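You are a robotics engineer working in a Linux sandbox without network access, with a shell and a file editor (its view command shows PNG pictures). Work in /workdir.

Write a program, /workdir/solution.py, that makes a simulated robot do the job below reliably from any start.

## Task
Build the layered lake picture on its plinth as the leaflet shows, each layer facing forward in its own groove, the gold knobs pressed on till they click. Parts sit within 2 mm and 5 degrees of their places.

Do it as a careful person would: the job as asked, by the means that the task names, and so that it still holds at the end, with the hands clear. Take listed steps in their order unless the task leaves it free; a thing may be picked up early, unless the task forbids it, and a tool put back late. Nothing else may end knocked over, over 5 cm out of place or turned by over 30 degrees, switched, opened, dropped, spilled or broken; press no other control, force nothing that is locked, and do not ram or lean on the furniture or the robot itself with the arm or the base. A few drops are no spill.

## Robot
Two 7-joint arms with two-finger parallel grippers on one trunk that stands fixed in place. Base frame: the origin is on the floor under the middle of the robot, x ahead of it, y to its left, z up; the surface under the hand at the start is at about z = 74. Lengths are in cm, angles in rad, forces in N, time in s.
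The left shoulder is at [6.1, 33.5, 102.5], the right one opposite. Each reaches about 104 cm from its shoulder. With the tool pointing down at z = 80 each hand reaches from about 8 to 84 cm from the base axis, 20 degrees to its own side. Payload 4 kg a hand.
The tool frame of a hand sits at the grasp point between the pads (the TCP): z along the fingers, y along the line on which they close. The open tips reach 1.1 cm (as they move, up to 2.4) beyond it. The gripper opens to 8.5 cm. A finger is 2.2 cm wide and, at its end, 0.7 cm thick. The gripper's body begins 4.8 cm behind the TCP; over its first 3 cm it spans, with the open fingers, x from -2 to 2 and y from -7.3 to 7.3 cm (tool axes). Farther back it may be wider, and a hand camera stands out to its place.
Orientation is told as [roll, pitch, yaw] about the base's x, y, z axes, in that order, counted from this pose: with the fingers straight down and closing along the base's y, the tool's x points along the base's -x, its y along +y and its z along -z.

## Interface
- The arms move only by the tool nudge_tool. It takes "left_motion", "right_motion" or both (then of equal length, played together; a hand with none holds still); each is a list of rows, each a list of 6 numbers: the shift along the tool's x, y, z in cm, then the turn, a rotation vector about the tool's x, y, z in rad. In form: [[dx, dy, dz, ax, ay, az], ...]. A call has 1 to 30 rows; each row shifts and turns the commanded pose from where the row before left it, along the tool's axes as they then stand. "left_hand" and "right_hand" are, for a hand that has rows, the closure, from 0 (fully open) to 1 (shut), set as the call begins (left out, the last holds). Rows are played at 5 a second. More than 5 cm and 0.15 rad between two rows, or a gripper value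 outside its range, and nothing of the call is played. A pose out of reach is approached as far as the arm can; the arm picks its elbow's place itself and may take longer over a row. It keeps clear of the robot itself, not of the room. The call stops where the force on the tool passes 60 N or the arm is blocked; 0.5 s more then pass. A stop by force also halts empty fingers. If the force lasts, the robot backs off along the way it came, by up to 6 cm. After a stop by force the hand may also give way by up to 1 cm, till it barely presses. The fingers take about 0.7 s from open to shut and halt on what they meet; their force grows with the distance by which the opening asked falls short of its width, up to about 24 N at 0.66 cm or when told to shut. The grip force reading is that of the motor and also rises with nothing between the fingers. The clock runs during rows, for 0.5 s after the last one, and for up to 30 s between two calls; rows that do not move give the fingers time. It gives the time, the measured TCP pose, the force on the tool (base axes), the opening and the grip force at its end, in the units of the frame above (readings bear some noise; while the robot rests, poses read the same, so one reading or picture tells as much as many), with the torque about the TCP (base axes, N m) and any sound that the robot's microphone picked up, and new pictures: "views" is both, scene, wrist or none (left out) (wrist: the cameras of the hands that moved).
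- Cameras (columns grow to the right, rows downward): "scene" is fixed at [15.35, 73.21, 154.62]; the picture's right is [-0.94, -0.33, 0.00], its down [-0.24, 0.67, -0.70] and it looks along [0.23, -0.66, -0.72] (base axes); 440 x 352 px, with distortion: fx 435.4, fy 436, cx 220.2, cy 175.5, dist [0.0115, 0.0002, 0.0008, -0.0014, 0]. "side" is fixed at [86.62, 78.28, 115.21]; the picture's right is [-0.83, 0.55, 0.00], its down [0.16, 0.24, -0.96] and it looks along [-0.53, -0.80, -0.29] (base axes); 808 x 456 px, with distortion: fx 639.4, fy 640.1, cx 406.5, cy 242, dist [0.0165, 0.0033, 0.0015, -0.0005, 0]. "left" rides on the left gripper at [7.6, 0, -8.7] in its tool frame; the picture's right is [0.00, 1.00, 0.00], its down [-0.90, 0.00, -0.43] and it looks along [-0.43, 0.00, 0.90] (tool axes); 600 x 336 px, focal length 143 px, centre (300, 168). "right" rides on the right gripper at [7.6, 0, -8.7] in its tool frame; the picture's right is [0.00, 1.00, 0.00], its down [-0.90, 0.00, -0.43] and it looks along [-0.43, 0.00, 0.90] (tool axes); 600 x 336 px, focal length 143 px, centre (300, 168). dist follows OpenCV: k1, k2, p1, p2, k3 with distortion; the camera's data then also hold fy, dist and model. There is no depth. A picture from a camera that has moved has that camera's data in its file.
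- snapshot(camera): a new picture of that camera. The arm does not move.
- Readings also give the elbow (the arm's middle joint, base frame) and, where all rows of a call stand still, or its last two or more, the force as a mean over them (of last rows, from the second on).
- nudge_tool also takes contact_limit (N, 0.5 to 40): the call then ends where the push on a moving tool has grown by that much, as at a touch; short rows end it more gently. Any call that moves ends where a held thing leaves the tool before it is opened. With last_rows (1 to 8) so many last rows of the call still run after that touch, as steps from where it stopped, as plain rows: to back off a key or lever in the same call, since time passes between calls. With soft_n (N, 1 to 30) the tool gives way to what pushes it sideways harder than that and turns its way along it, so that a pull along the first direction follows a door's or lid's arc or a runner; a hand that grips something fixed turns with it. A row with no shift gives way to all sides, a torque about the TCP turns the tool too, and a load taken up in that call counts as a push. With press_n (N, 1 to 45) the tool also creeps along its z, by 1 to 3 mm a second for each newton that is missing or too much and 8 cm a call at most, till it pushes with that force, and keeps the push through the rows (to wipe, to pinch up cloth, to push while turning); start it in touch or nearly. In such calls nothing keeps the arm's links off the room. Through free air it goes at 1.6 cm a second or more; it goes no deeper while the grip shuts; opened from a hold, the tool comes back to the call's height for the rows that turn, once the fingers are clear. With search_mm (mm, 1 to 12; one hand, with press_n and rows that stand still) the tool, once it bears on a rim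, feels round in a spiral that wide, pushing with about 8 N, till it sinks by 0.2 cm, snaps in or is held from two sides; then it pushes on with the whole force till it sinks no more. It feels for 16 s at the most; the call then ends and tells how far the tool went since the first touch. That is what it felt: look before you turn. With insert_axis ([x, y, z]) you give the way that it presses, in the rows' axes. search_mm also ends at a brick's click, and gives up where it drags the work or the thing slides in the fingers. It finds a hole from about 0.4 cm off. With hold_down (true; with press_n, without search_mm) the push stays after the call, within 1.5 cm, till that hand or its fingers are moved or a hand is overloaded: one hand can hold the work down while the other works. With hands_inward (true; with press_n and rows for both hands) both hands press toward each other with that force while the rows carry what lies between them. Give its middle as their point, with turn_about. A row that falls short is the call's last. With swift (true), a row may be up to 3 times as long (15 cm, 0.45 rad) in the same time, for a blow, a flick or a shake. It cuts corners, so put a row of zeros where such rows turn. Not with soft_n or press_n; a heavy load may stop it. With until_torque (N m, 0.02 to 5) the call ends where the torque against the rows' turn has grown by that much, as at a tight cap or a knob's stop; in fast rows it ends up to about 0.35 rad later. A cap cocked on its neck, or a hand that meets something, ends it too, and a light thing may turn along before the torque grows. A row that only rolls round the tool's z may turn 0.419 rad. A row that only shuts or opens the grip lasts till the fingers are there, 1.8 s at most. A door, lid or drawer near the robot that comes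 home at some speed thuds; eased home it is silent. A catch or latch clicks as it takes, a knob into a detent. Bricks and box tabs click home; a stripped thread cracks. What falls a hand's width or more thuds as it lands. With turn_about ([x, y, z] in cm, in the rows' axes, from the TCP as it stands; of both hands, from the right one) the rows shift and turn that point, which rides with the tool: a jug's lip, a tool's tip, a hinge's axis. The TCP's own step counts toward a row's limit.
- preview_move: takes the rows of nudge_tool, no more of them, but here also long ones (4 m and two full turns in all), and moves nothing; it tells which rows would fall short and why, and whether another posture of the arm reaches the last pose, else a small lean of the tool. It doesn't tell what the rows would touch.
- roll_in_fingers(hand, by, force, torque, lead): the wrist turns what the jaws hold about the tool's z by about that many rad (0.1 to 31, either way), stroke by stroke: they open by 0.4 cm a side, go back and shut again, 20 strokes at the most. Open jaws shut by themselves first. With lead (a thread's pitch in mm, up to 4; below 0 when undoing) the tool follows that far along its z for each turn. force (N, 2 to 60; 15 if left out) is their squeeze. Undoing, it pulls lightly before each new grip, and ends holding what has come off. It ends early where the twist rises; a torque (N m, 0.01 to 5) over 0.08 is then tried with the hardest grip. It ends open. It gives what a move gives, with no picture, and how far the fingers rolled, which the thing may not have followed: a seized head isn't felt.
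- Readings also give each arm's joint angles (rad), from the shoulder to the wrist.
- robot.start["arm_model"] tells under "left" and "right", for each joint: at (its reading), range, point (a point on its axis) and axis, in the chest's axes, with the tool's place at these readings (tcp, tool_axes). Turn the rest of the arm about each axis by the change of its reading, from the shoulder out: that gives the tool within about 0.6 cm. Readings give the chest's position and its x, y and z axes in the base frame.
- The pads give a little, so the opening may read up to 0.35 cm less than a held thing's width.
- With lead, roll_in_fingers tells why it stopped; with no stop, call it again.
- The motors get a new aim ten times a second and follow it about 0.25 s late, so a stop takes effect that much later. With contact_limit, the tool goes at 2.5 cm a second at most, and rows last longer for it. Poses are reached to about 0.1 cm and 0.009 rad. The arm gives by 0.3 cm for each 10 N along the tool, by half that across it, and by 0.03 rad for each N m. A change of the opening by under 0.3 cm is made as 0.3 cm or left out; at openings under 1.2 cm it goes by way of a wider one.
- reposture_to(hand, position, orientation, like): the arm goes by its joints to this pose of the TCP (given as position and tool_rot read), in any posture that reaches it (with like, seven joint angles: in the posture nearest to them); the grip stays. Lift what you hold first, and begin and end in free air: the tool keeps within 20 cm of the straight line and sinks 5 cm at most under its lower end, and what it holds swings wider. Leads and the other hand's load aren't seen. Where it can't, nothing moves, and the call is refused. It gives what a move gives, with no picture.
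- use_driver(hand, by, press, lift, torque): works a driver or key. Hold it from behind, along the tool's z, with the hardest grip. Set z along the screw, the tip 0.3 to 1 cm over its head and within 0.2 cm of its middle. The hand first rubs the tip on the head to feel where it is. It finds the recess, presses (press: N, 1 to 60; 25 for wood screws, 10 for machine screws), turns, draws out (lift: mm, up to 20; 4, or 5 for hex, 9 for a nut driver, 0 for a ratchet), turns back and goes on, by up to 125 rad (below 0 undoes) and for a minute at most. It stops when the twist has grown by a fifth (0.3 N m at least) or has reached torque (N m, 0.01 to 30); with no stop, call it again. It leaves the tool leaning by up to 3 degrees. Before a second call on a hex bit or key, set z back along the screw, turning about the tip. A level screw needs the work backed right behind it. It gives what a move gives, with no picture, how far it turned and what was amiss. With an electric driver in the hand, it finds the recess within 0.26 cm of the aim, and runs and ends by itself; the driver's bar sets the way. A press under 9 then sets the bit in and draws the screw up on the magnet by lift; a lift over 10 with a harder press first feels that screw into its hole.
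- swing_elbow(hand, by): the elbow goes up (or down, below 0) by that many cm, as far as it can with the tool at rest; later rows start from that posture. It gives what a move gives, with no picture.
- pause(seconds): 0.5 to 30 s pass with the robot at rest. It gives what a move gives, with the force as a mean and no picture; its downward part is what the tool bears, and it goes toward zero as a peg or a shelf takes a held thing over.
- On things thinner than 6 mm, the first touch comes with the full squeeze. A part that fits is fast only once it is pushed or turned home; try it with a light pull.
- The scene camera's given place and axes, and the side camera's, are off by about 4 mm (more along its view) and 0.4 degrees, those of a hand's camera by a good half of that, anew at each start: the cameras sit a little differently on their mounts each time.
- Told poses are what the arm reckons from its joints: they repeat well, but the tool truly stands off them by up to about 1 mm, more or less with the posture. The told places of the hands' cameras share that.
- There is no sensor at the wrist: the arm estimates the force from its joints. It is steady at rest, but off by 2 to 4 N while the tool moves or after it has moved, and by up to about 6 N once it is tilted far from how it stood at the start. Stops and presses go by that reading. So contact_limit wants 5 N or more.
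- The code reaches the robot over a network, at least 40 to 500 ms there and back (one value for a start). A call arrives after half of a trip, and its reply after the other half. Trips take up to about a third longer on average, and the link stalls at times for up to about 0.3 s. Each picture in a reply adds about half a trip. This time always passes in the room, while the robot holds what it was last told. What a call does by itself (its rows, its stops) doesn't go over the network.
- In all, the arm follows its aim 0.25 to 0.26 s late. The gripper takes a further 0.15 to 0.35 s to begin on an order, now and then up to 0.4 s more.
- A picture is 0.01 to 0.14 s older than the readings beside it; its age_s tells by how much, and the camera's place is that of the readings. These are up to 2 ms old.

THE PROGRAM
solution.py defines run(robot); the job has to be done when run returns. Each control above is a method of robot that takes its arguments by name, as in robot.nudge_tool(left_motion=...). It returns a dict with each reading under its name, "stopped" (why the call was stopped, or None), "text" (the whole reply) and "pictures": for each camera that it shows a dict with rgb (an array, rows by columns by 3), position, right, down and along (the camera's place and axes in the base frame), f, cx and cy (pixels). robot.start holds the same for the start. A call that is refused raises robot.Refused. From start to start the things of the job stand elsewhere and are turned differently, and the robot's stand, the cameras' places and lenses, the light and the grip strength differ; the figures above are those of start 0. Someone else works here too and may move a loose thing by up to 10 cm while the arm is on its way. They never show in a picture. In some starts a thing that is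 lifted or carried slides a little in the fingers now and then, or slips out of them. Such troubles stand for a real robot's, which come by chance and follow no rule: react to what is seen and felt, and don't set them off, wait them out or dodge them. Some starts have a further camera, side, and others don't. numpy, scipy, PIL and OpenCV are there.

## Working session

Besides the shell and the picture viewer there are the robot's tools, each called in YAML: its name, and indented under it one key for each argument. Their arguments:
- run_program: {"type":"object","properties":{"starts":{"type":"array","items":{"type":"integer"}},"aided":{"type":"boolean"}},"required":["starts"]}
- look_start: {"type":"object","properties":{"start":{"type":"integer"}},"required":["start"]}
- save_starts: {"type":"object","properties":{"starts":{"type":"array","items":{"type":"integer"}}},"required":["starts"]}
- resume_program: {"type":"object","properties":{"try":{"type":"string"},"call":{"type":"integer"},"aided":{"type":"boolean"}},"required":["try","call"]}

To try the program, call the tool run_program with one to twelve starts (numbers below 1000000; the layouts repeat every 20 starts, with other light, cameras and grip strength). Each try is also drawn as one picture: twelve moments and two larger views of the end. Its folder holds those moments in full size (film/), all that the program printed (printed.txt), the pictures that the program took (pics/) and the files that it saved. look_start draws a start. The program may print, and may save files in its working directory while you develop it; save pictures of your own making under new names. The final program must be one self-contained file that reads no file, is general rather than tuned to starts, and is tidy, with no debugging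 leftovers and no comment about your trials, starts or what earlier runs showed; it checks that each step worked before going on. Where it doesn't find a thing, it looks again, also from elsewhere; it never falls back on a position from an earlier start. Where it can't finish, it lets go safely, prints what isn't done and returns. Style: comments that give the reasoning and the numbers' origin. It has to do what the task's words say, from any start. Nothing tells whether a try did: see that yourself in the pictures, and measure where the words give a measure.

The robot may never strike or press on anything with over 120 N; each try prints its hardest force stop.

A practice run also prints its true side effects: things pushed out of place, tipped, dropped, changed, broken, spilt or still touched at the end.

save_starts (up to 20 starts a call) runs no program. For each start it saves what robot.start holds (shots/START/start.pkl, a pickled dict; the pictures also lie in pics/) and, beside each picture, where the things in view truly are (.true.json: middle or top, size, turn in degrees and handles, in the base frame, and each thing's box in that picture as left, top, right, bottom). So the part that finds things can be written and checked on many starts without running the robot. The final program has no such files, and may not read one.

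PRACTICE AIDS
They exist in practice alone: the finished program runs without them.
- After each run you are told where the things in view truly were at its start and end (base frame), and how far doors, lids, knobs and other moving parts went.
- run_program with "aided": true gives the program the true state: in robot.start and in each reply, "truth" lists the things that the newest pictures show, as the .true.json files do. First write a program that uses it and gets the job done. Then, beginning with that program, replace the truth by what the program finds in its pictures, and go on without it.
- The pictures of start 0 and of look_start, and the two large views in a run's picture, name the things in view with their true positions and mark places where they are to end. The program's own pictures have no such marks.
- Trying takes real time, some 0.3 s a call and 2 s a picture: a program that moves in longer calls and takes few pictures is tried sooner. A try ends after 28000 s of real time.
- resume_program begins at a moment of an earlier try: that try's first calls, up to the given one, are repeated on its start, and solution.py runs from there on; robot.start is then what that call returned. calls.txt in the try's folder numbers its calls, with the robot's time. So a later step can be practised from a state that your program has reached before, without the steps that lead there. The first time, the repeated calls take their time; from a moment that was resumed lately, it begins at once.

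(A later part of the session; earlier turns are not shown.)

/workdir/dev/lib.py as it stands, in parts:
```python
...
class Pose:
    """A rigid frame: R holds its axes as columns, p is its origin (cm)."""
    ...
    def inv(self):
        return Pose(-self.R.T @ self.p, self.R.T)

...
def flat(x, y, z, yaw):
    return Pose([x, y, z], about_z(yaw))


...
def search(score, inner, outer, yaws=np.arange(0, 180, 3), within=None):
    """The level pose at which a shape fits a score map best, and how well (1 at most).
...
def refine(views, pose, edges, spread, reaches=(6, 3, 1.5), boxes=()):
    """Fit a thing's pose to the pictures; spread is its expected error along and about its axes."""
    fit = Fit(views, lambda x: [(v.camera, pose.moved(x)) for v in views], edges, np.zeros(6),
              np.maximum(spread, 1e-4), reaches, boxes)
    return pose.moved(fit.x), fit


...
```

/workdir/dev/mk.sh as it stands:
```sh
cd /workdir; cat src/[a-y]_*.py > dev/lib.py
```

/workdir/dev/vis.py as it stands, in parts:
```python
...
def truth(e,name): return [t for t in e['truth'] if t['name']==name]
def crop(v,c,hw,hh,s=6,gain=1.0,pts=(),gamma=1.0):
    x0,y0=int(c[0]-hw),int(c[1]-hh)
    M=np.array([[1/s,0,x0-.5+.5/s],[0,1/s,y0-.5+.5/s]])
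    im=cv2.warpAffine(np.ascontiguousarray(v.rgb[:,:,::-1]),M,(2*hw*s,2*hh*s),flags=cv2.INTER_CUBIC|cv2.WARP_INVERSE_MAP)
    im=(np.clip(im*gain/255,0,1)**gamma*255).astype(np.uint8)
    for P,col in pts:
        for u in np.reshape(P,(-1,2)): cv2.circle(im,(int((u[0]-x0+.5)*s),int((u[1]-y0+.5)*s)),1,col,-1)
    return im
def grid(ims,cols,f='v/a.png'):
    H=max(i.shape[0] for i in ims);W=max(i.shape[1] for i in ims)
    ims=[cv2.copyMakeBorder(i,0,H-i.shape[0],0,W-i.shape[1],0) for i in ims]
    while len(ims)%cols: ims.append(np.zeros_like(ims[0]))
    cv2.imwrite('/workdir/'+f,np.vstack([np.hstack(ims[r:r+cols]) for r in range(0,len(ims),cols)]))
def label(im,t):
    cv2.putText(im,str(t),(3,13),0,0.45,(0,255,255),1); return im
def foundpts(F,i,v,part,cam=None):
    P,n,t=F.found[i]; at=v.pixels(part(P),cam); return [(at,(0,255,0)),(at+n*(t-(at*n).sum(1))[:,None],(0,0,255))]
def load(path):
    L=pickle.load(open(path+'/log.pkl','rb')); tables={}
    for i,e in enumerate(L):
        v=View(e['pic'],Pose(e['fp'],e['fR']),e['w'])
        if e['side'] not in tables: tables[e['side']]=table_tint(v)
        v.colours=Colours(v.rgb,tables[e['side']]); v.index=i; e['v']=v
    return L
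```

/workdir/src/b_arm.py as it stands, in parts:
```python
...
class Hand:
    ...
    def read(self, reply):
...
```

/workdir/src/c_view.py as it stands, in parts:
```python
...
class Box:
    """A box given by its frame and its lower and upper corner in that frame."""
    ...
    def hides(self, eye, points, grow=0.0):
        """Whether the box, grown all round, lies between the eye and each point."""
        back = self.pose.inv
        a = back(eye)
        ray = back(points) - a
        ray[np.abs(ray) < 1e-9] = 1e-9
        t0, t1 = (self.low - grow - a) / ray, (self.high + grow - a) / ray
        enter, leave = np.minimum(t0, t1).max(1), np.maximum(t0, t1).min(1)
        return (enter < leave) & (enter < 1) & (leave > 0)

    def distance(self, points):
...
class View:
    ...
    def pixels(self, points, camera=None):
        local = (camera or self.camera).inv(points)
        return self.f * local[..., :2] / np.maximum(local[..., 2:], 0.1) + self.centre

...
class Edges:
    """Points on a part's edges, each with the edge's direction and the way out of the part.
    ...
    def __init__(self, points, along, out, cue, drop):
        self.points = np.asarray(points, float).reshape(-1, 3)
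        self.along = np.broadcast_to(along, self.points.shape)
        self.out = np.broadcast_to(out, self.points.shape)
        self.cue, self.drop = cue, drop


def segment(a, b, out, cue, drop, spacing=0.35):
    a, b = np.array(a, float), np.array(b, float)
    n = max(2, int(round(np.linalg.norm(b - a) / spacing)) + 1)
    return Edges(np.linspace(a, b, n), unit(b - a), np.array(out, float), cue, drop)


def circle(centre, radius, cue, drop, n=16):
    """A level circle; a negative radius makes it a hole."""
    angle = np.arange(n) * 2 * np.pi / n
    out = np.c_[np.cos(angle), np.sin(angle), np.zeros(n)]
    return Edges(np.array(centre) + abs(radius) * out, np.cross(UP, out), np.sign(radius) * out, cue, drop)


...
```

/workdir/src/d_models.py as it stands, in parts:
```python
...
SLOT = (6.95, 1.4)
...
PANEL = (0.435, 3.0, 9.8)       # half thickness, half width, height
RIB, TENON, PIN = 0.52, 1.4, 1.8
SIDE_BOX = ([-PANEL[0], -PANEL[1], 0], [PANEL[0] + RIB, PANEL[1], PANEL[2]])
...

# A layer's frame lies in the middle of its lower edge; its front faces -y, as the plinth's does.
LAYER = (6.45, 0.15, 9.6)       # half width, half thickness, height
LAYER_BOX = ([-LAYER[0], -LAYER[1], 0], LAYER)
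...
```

```bash
cd /workdir; f(){ grep -v -e swing -e Traceback -e '^    ' -e '^  File' -e '^$' -e '^<run' runs/011_start$1/notes.txt | cut -c1-230; }; echo == 22; f 22 | tail -n +3; echo == 33; f 33 | sed -n '/^mountain/,$p'; echo == 37; f 37 | sed -n '/^rack/,$p'; echo == 26;  f 26 | sed -n '/^rack/,$p' | grep -v plinth
```

```text
== 22
  board [ 44.2 -23.4  74.8] 0.0 0.7900683879852295
  side [ 51.7 -15.9  76.4] 0.57 [0.08 0.39]
  side [ 51.7 -22.8  76.4] 0.53 [0.16 0.31]
side seen 6 [ 0.05 -0.09 -0.  ] [-0.07 -0.04  0.39] 76 76
  ~true in hand 7 grooved frame side [-0.18  0.13  4.76] tilt 0
  ~true in hand 8 grooved frame side [-0.16  0.1   5.31] tilt 1
  plinth 8 [ 0.01 -0.07  0.01] -0.05 [0.01 0.02] 115 119
  held 8 [-0.    0.09 -0.11] [-0.23  0.1  -0.01] 71 71
   #25 t45 nudge r {'contact_limit': 6} [42.15  8.88 86.76] F [1.4 1.4 1.1] w 1.41 stopped in row 7 (right hand): the force on the tool changed by as much as was asked 
  side depth [0.1 0.2 0.3]
!! set_side (1,) the side's tenon didn't go home 27
  ~true in hand 9 grooved frame side [-0.11  0.1   5.18] tilt 1
  ~true in hand 10 grooved frame side [-0.16  0.08  5.18] tilt 0
== 33
mountain 25 [ 0.05 -0.   -0.11] [ 0.    0.   -0.04] [0.02 0.03] 38 38 [ 0.25  0.33 -0.44]
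  ~true in hand 26 mountain layer [-0.03  0.05  6.08] tilt 0
  ~true in hand 27 mountain layer [-0.12  0.03  6.04] tilt 0
  plinth 27 [0.03 0.03 0.02] 0.15 [0.06 0.01] 103 103
  corner -0.12815781240572968 -0.08899790613538124
  plinth 28 [-0.07 -0.04 -0.01] -0.11 [0.01 0.01] 130 131
pines 29 [-0.09  0.   -0.1 ] [0.   0.   0.04] [0.02 0.03] 38 38 [ 0.1  -0.03 -0.65]
  ~true in hand 30 pines layer [-0.04  0.03  6.03] tilt 0
   #97 t170 nudge l {} [ 49.28  19.73 101.17] F [ 1.   0.2 -0.2] w 0.0 stopped in row 9 (left hand): the held thing left the tool 
!! set_layer ('pines',) the part slipped out of the left hand 97
 line 1147, in set_layer
== 37
rack [37.3 32.4 74.8] -94.50000000000006 0.4996211528778076 [4 2 6 0 5 3 1] [0.08 0.39 0.11 0.21 0.46 0.06 0.14]
sky 21 [ 0.42 -0.1  -0.11] [ 0.    0.   -0.31] [0.02 0.03] 38 38 [ 0.43 -0.44  0.08]
  ~true in hand 22 sky layer [-0.09  0.05  6.06] tilt 0
  ~true in hand 23 sky layer [-0.02  0.1   6.03] tilt 0
  plinth 23 [-0.03  0.07 -0.02] -0.03 [0.06 0.01] 100 101
  corner -0.005266143947304038 0.049944156156353385
  plinth 24 [ 0.07 -0.04 -0.01] -0.01 [0.01 0.01] 138 139
mountain 25 [-0.05  0.01 -0.05] [-0.   -0.   -0.21] [0.02 0.03] 36 38 [ 0.23  0.38 -0.23]
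  ~true in hand 26 mountain layer [0.07 0.03 6.13] tilt 0
  ~true in hand 27 mountain layer [0.11 0.03 6.15] tilt 0
  plinth 27 [-0.    0.12  0.02] 0.02 [0.06 0.01] 103 103
  corner 0.041044326406880445 0.049662638219500684
   #87 t141 nudge l {'contact_limit': 6} [45.81  6.66 97.13] F [ 0.7 -2.1  1.7] w 0.27 stopped in row 3 (left hand): the force on the tool changed by as much as was asked 
!! set_layer ('mountain',) the mountain layer doesn't slide in 87
  ~true in hand 28 mountain layer [0.06 0.04 6.09] tilt 0
  ~true in hand 29 mountain layer [ 0.04 -0.01  6.1 ] tilt 0
== 26
rack [52.  27.  74.8] -93.0 0.38180989027023315 [4 2 6 0 5 3 1] [0.3  0.2  0.12 0.15 0.11 0.34 0.09]
sky 21 [ 0.72 -0.07 -0.12] [-0.01  0.   -0.04] [0.12 0.02] 35 35 [ 0.32 -0.36  0.06]
!! set_layer ('sky',) the sky layer isn't where it was 62
  board [51.7 26.4 74.8] 177.0 0.7223261594772339
rack [52.  26.7 74.8] -93.0 0.35939309000968933 [0 1 2 3 4 5 6] [0.35 0.29 0.19 0.26 0.15 0.52 0.12]
sky 24 [ 0.39 -0.07 -0.29] [0.06 0.   0.1 ] [0.02 0.02] 40 40 [ 0.28 -0.36  0.12]
  ~true in hand 25 sky layer [0.14 0.1  6.12] tilt 0
  ~true in hand 26 sky layer [0.09 0.01 6.08] tilt 0
  corner -0.0800494179798657 -0.08605442423384962
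mountain 28 [ 0.03  0.   -0.32] [ 0.    0.   -0.04] [0.02 0.03] 38 38 [ 0.25  0.27 -0.39]
  ~true in hand 29 mountain layer [0.06 0.04 6.09] tilt 0
  ~true in hand 30 mountain layer [-0.06  0.01  6.15] tilt 0
  corner -0.09763329909746463 -0.0581607283151762
pines 32 [-0.08 -0.03 -0.3 ] [0.   0.   0.03] [0.02 0.03] 38 38 [ 0.18 -0.05 -0.66]
  ~true in hand 33 pines layer [0.05 0.02 6.04] tilt 0
  ~true in hand 34 pines layer [-0.01 -0.02  6.08] tilt 0
  corner -0.059918192966144375 -0.025480436157254448
lake 36 [ 0.11  0.01 -0.33] [-0.    0.    0.05] [0.02 0.03] 38 38 [-0.03  0.3  -0.27]
  ~true in hand 37 lake layer [0.01 0.1  6.04] tilt 0
  ~true in hand 38 lake layer [-0.06 -0.04  6.02] tilt 0
  corner -0.07030634400090127 -0.12681553674695148
boat 40 [-0.06  0.03 -0.3 ] [-0.    0.   -0.14] [0.02 0.03] 38 38 [ 0.67 -0.1  -0.48]
  ~true in hand 41 boat layer [0.1  0.07 6.09] tilt 0
  ~true in hand 42 boat layer [-0.03 -0.02  6.07] tilt 0
  corner -0.05485657690251136 -0.08369063873326081
reeds 44 [ 0.06 -0.02 -0.31] [0.   0.   0.12] [0.02 0.03] 38 38 [-0.06 -0.38 -0.21]
  ~true in hand 45 reeds layer [0.1  0.02 6.14] tilt 0
  ~true in hand 46 reeds layer [-0.06 -0.01  6.19] tilt 0
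  corner -0.11578295564512095 -0.08121178643886966
window 48 [ 0.01 -0.03 -0.32] [0. 0. 0.] [0.02 0.03] 38 38 [ 0.09 -0.04 -0.61]
  ~true in hand 49 window mount [0.08 0.12 6.08] tilt 0
  ~true in hand 50 window mount [-0.08 -0.01  6.04] tilt 0
  corner -0.11396988917689199 -0.07630425460959123
plate 53 [ 52.26 -31.39  76.26] [-0.04  0.11 -0.04] [-0.   -0.   -1.21] 147 148
  ~true in hand 54 open top plate [0.14 0.08 1.23] tilt 2
  ~true in hand 55 open top plate [0.2  0.07 1.2 ] tilt 2
  ~true in hand 56 open top plate [0.17 0.   1.22] tilt 2
  ~true in hand 57 open top plate [0.21 0.02 1.24] tilt 2
  ~true in hand 58 open top plate [ 0.26 -0.02  1.27] tilt 2
  ~true in hand 59 open top plate [0.27 0.04 1.27] tilt 2
  ~true in hand 60 open top plate [ 0.27 -0.    1.25] tilt 2
```

```bash
cd /workdir && cat > dev/slides.py <<'E'
import re,sys,glob
for f in sorted(sum([glob.glob(f'runs/{a}_*/notes.txt') for a in sys.argv[1:]],[])):
    seq={}
    for l in open(f):
        m=re.search(r'~true in hand (\d+) (.*) \[(.*)\] tilt (\d+)',l)
        if m:
            i=int(m[1]); k=next((k for k in seq if k[1]==m[2] and i-seq[k][-1][0]<3),(i,m[2])); seq.setdefault(k,[]).append((i,[float(x) for x in m[3].split()],m[4]))
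    print(f[5:-10],' '.join('%s:%+.2f/%+.2f/t%s'%(k[1][:4],v[1][1][0]-v[0][1][0],v[1][1][2]-v[0][1][2],v[1][2]) for k,v in seq.items() if len(v)>1))
E
python3 dev/slides.py 010 011; sed -n 90,100p runs/011_start33/calls.txt | cut -c1-250; ls runs/011_start33 runs/011_start33/film; cat runs/011_start33/printed.txt | tail -5
```

```text
010_start10 groo:+0.12/-0.02/t1 groo:+0.14/+0.04/t0 sky :-0.09/+0.00/t0
010_start13 groo:-0.31/-0.01/t1 groo:-0.07/+0.03/t0 sky :-0.01/+0.01/t0
010_start15 groo:+0.11/-0.01/t0 groo:-0.02/-0.01/t0 sky :-0.06/+0.02/t0
010_start18 groo:-0.10/-0.06/t1 groo:+0.13/-0.02/t0 sky :-0.08/-0.03/t0
010_start2 groo:+0.02/-0.01/t0 groo:-0.07/+0.01/t0 sky :-0.16/-0.01/t0 moun:+0.22/-0.04/t0
010_start6 groo:+0.01/-0.05/t0 groo:+0.10/+0.01/t0 sky :-0.03/-0.03/t0
011_start22 groo:+0.02/+0.55/t1
011_start24 groo:-0.07/-0.03/t0
011_start26 groo:-0.08/+0.01/t1 groo:-0.22/-0.01/t0 sky :-0.05/-0.04/t0 moun:-0.12/+0.06/t0 pine:-0.06/+0.04/t0 lake:-0.07/-0.02/t0 boat:-0.13/-0.02/t0 reed:-0.16/+0.05/t0 wind:-0.16/-0.04/t0 open:+0.06/-0.03/t2
011_start30 groo:+0.13/+0.00/t0 groo:+0.24/+0.00/t0 sky :-0.08/-0.03/t0 moun:-0.06/+0.04/t0 pine:-0.15/-0.03/t0 lake:-0.06/-0.04/t0 boat:-0.08/+0.01/t0 reed:-0.18/+0.02/t0 wind:-0.19/-0.04/t0 open:+0.35/-0.05/t2
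011_start33 groo:+0.11/+0.02/t1 groo:-0.06/+0.02/t0 sky :-0.01/-0.02/t0 moun:-0.09/-0.04/t0
011_start35 groo:+0.11/+0.03/t1 groo:-0.22/-0.04/t1 sky :-0.06/-0.01/t0 moun:-0.03/+0.01/t0 pine:+0.08/-0.06/t0 lake:-0.06/+0.12/t0 boat:-0.02/-0.02/t0 reed:-0.03/-0.01/t0 wind:+0.09/-0.04/t0 open:+0.00/+0.05/t1
011_start37 groo:+0.18/-0.04/t0 groo:-0.10/+0.00/t0 sky :+0.07/-0.03/t0 moun:+0.04/+0.02/t0
011_start38 groo:+0.12/+0.02/t0 groo:-0.02/+0.02/t0 sky :+0.27/+0.01/t0 moun:+0.13/-0.04/t0 pine:+0.23/-0.01/t0 lake:+0.20/-0.02/t0 boat:+0.23/-0.04/t0 reed:+0.19/-0.01/t0 wind:+0.22/+0.00/t0 open:+0.04/+0.00/t1
90 159.6 s nudge_tool
91 159.8 s snapshot
92 161.1 s nudge_tool
93 164.1 s nudge_tool
94 165.7 s nudge_tool
95 165.9 s snapshot
96 167.1 s nudge_tool
97 169.6 s nudge_tool
98 169.8 s snapshot
99 171.1 s nudge_tool
100 171.3 s snapshot
runs/011_start33:
calls.txt
film
film.png
log.pkl
notes.txt
pics
printed.txt
solution.py

runs/011_start33/film:
00_0s.png
01_16s.png
02_32s.png
03_48s.png
04_61s.png
05_74s.png
06_88s.png
07_100s.png
08_115s.png
09_139s.png
10_157s.png
11_172s.png
!! set_layer ('pines',) the part slipped out of the left hand
```

View /workdir/runs/011_start33/film.png

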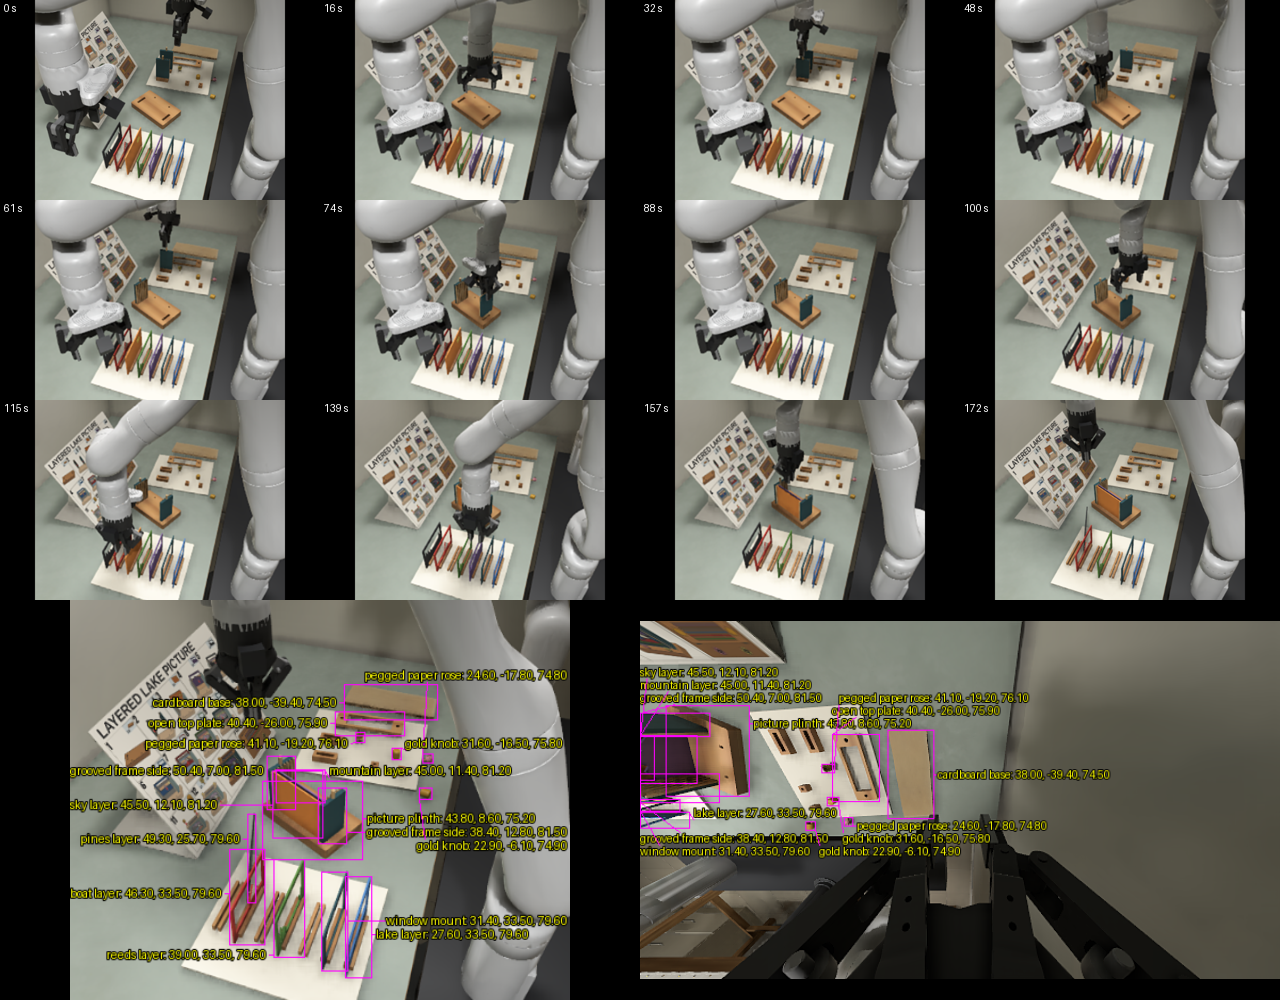

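```bash
cd /workdir && grep -A12 '^plate' runs/011_start38/notes.txt | grep -v swing | cut -c1-150; cat > dev/t27.py <<'E'
exec(open('dev/vis.py').read())
ims=[]
L=load('runs/011_start38'); n=[i for i,e in enumerate(L) if e['tag'].startswith('hover')]
print([(i,e['tag'][:8]) for i,e in enumerate(L)][44:])
for i in (24,48,52,53):
    v=L[i]['v']; ims.append(label(crop(v,(300,110),75,110,4),i))
grid(ims,4)
E
python3 dev/t27.py; python3 -c "
import cv2;a=cv2.imread('/workdir/v/a.png');cv2.imwrite('/workdir/v/a.png',cv2.resize(a,None,fx=.75,fy=.75,interpolation=cv2.INTER_AREA))"
```

```text
plate 50 [ 49.09 -36.16  76.3 ] [0.09 0.14 0.  ] [-0.   -0.    0.12] 117 118
  ~true in hand 51 open top plate [-0.04  0.05  1.22] tilt 1
  ~true in hand 52 open top plate [-0.    0.06  1.22] tilt 1
  plinth 52 [0. 0. 0.] 0.00 [0.5 0.5] 0 0
  ~true in hand 53 open top plate [-0.04  0.14  1.29] tilt 1
  sought plinth [46.9 -3.3 76.4] 0.5071144104003906
  plinth 53 [ 0.05  0.23 -0.  ] 2.81 [0.05 0.02] 47 79
  ~true in hand 54 open top plate [-0.05 -0.11  1.24] tilt 1
  plinth 54 [0. 0. 0.] 0.00 [0.5 0.5] 0 0
  ~true in hand 55 open top plate [-0.17  0.03  1.21] tilt 1
  sought plinth [47.2 -5.7 76.4] 0.5188174247741699
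  plinth 55 [ 0.1   0.46 -0.  ] 2.49 [0.05 0.02] 44 77
  ~true in hand 56 open top plate [-0.07 -0.1   1.29] tilt 1
[(44, 'set_laye'), (45, 'take_lay'), (46, 'take<tak'), (47, 'hover<se'), (48, 'set_laye'), (49, 'look_dow'), (50, 'set_plat'), (51, 'take<set'), (52, 'hover<se'), (53, 'look_dow'), (54, 'hover<se'), (55, 'look_dow'), (56, 'hover<se'), (57, 'look_dow'), (58, 'look_dow'), (59, 'attempt<'), (60, 'attempt<')]
```

View /workdir/v/a.png

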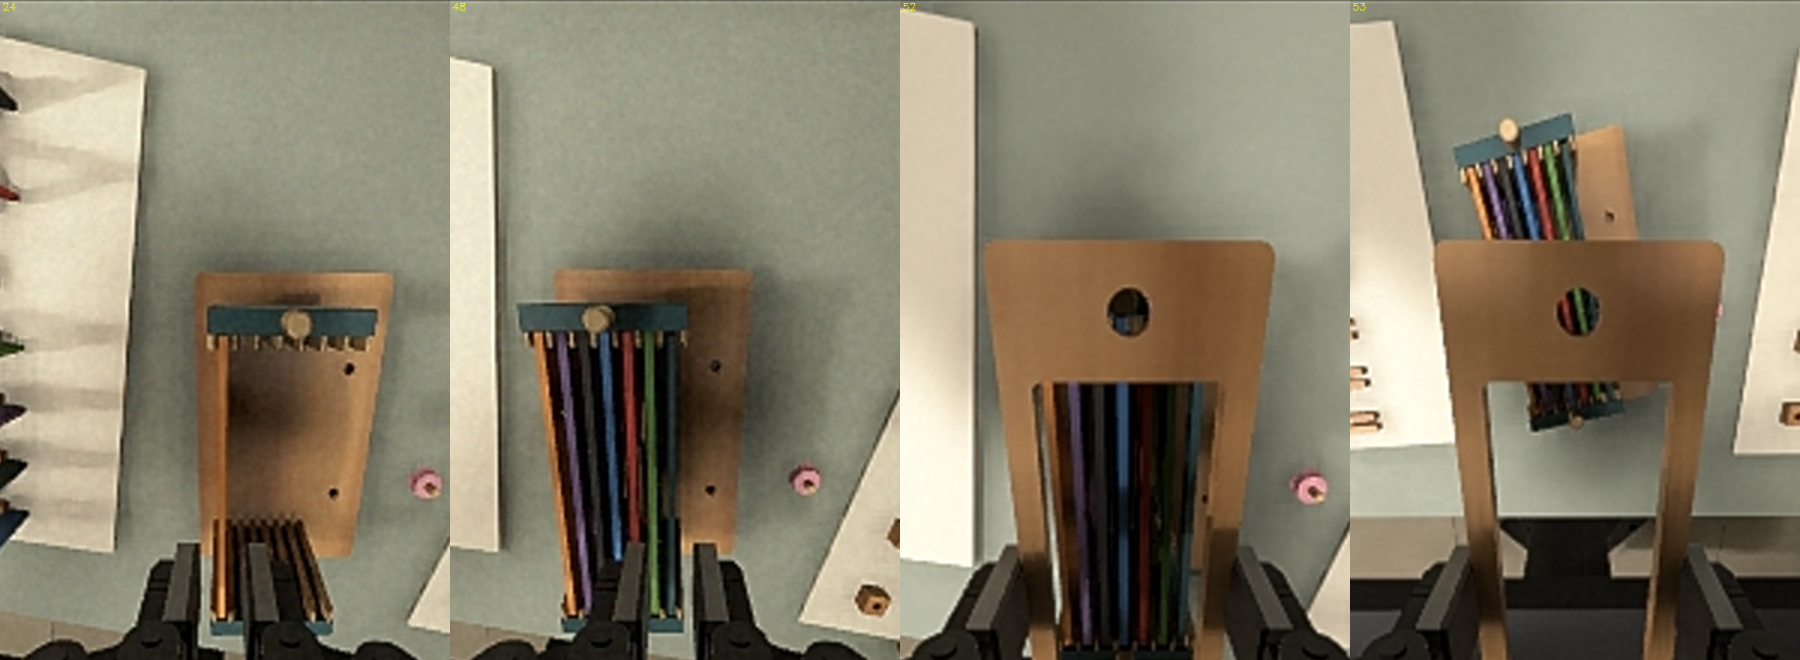

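```bash
cd /workdir && python3 - <<'E'
p='src/c_view.py'; s=open(p).read()
s=s.replace('''        return (enter < leave) & (enter < 1) & (leave > 0)
''','''        top = self.pose((self.low + self.high) / 2)[2] + np.abs(self.pose.R[2]) @ (self.high - self.low) / 2
        return (enter < leave) & (enter < 1) & (leave > 0) & (points[:, 2] < top - 0.15)
''').replace('''"""Whether the box, grown all round, lies between the eye and each point."""''','''"""Whether the box, grown all round, lies between the eye above and each point under its top."""''')
s=s.replace('''        self.cue, self.drop = cue, drop

''','''        self.cue, self.drop = cue, drop

    def placed(self, pose):
        return Edges(pose(self.points), self.along @ pose.R.T, self.out @ pose.R.T, self.cue, self.drop)

    def only(self, keep):
        return Edges(self.points[keep], self.along[keep], self.out[keep], self.cue, self.drop)

''')
open(p,'w').write(s)
p='src/d_models.py'; s=open(p).read()
s=s.replace('''# A layer's frame lies''','''def top_edges(view, pose):
    """What shows of a standing side from above: the teal top's outline and the pin's far rim."""
    t, w, h = PANEL
    eye = pose.inv(view.camera.p)
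    rim = circle([0, 0, h + PIN], PIN_RADIUS, woodness, 0.06, 16)
    edges = [rim.only(rim.out @ eye < 1.5)]
    for sign in (-1, 1):
        if eye[0] > -t - 0.3:
            edges.append(segment([-t, sign * 1.5, h], [-t, sign * (w - 0.2), h], [-1, 0, 0], lack_of_red, 0.15, 0.2))
        if sign * eye[1] < w + 0.3:
            edges.append(segment([0.2 - t, sign * w, h], [t - 0.2, sign * w, h], [0, sign, 0], lack_of_red, 0.15, 0.08))
    return edges


# A layer's frame lies''').replace("RIB, TENON, PIN = 0.52, 1.4, 1.8","RIB, TENON, PIN, PIN_RADIUS = 0.52, 1.4, 1.8, 0.4")
open(p,'w').write(s)
E
sh dev/mk.sh; cat > dev/t28.py <<'E'
exec(open('dev/vis.py').read())
ims=[]
for s in (37,38,30,35):
    L=load(f'runs/011_start{s}')
    for i,e in enumerate(L):
        if not (e['tag'].startswith('set_layer') or e['tag'].startswith('hover<set_layer')): continue
        if i>33 and i<47: continue
        v=e['v']; t=truth(e,'picture plinth')[0]; P=flat(*t['centre'][:2],76.4,np.radians(t['yaw']))
        slots=[flat(k*SLOT[0],SLOT[1],0,np.pi*(k>0)) for k in (-1,1)]
        boxes=[Box(P*sl,*SIDE_BOX) for sl in slots]+[Box(P*Pose([0,SLOT[1]+.8*(3-k),0]),*LAYER_BOX) for k in range((i-20)//4)]
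        P,F=refine([v],P,plinth_edges,[.5,.5,.05,0,0,.05],boxes=boxes)
        out=[]
        for sl in slots:
            Q,G=refine([v],P*sl,top_edges,[.2,.2,.02,0,0,.005],(4,2,1.5))
            out.append(((P.inv*Q).p[:2]-sl.p[:2],G.count,G.sought))
            if i in (24,28) and G.sought>20: ims.append(label(crop(v,v.pixels(Q([0,0,10])),40,16,9,pts=foundpts(G,0,v,Q)),(s,i)))
        print(s,i,e['tag'][:5],P.p,round(np.degrees(P.yaw),1),*out)
grid(ims,2)
E
python3 dev/t28.py
```

```text
37 23 hover [42.7   5.99 76.38] -75.2 (array([0.  , 0.04]), 8, 23) (array([0., 0.]), 0, 0)
37 24 set_l [42.68  5.91 76.38] -75.2 (array([-0.08,  0.02]), 32, 39) (array([ 0., -0.]), 0, 0)
37 27 hover [42.79  5.96 76.41] -75.2 (array([ 0.06, -0.01]), 15, 24) (array([-0., -0.]), 0, 0)
38 23 hover [48.55 -1.1  76.39] 12.8 (array([0., 0.]), 0, 0) (array([ 0.06, -0.07]), 16, 23)
38 24 set_l [48.53 -1.14 76.38] 12.7 (array([ 0., -0.]), 0, 0) (array([ 0.05, -0.  ]), 31, 40)
38 27 hover [48.62 -1.08 76.41] 12.7 (array([0., 0.]), 0, 0) (array([-0.02, -0.  ]), 16, 24)
38 28 set_l [48.57 -1.13 76.4 ] 12.6 (array([-0., -0.]), 0, 0) (array([-0.06,  0.01]), 20, 27)
38 31 hover [48.58 -1.12 76.38] 12.8 (array([-0., -0.]), 0, 0) (array([0.04, 0.02]), 15, 24)
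38 32 set_l [48.54 -1.14 76.4 ] 12.6 (array([0., 0.]), 0, 0) (array([0.05, 0.02]), 31, 44)
38 47 hover [48.53 -1.14 76.4 ] 12.6 (array([-0., -0.]), 0, 0) (array([ 0.11, -0.05]), 11, 24)
38 48 set_l [48.58 -1.13 76.39] 12.6 (array([-0.,  0.]), 0, 0) (array([ 0.05, -0.06]), 35, 40)
30 23 hover [35.52 -5.55 76.39] 179.5 (array([-0., -0.]), 0, 0) (array([0.01, 0.08]), 9, 23)
30 24 set_l [35.55 -5.59 76.4 ] 179.4 (array([0., 0.]), 0, 0) (array([0.01, 0.07]), 32, 40)
30 27 hover [35.52 -5.53 76.39] 179.4 (array([ 0., -0.]), 0, 0) (array([-0.02,  0.06]), 15, 24)
30 28 set_l [35.6  -5.59 76.42] 179.4 (array([ 0., -0.]), 0, 0) (array([0.04, 0.04]), 34, 43)
30 31 hover [35.57 -5.54 76.38] 179.5 (array([-0.,  0.]), 0, 0) (array([0.04, 0.02]), 16, 24)
30 32 set_l [35.57 -5.55 76.39] 179.2 (array([-0., -0.]), 0, 0) (array([-0.01,  0.06]), 35, 44)
30 47 hover [35.58 -5.51 76.4 ] 179.6 (array([-0.,  0.]), 0, 0) (array([0.04, 0.01]), 18, 24)
30 48 set_l [35.56 -5.56 76.39] 179.4 (array([-0., -0.]), 0, 0) (array([ 0.  , -0.01]), 34, 40)
35 23 hover [38.67  9.46 76.41] 9.3 (array([ 0., -0.]), 0, 0) (array([0.06, 0.01]), 15, 23)
35 24 set_l [38.72  9.48 76.43] 9.2 (array([-0., -0.]), 0, 0) (array([0.05, 0.02]), 32, 40)
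35 27 hover [38.71  9.47 76.44] 9.3 (array([-0.,  0.]), 0, 0) (array([ 0.01, -0.07]), 9, 23)
35 28 set_l [38.74  9.49 76.43] 9.2 (array([-0., -0.]), 0, 0) (array([0.02, 0.05]), 33, 41)
35 31 hover [38.7   9.49 76.41] 9.1 (array([-0.05, -0.  ]), 15, 24) (array([0., 0.]), 0, 0)
35 32 set_l [38.63  9.49 76.4 ] 9.1 (array([-0.05,  0.01]), 34, 44) (array([-0.,  0.]), 0, 0)
35 47 hover [38.68  9.49 76.4 ] 9.0 (array([ 0.  , -0.07]), 16, 23) (array([ 0., -0.]), 0, 0)
35 48 set_l [38.67  9.51 76.39] 9.2 (array([-0.05, -0.01]), 34, 40) (array([ 0., -0.]), 0, 0)
```

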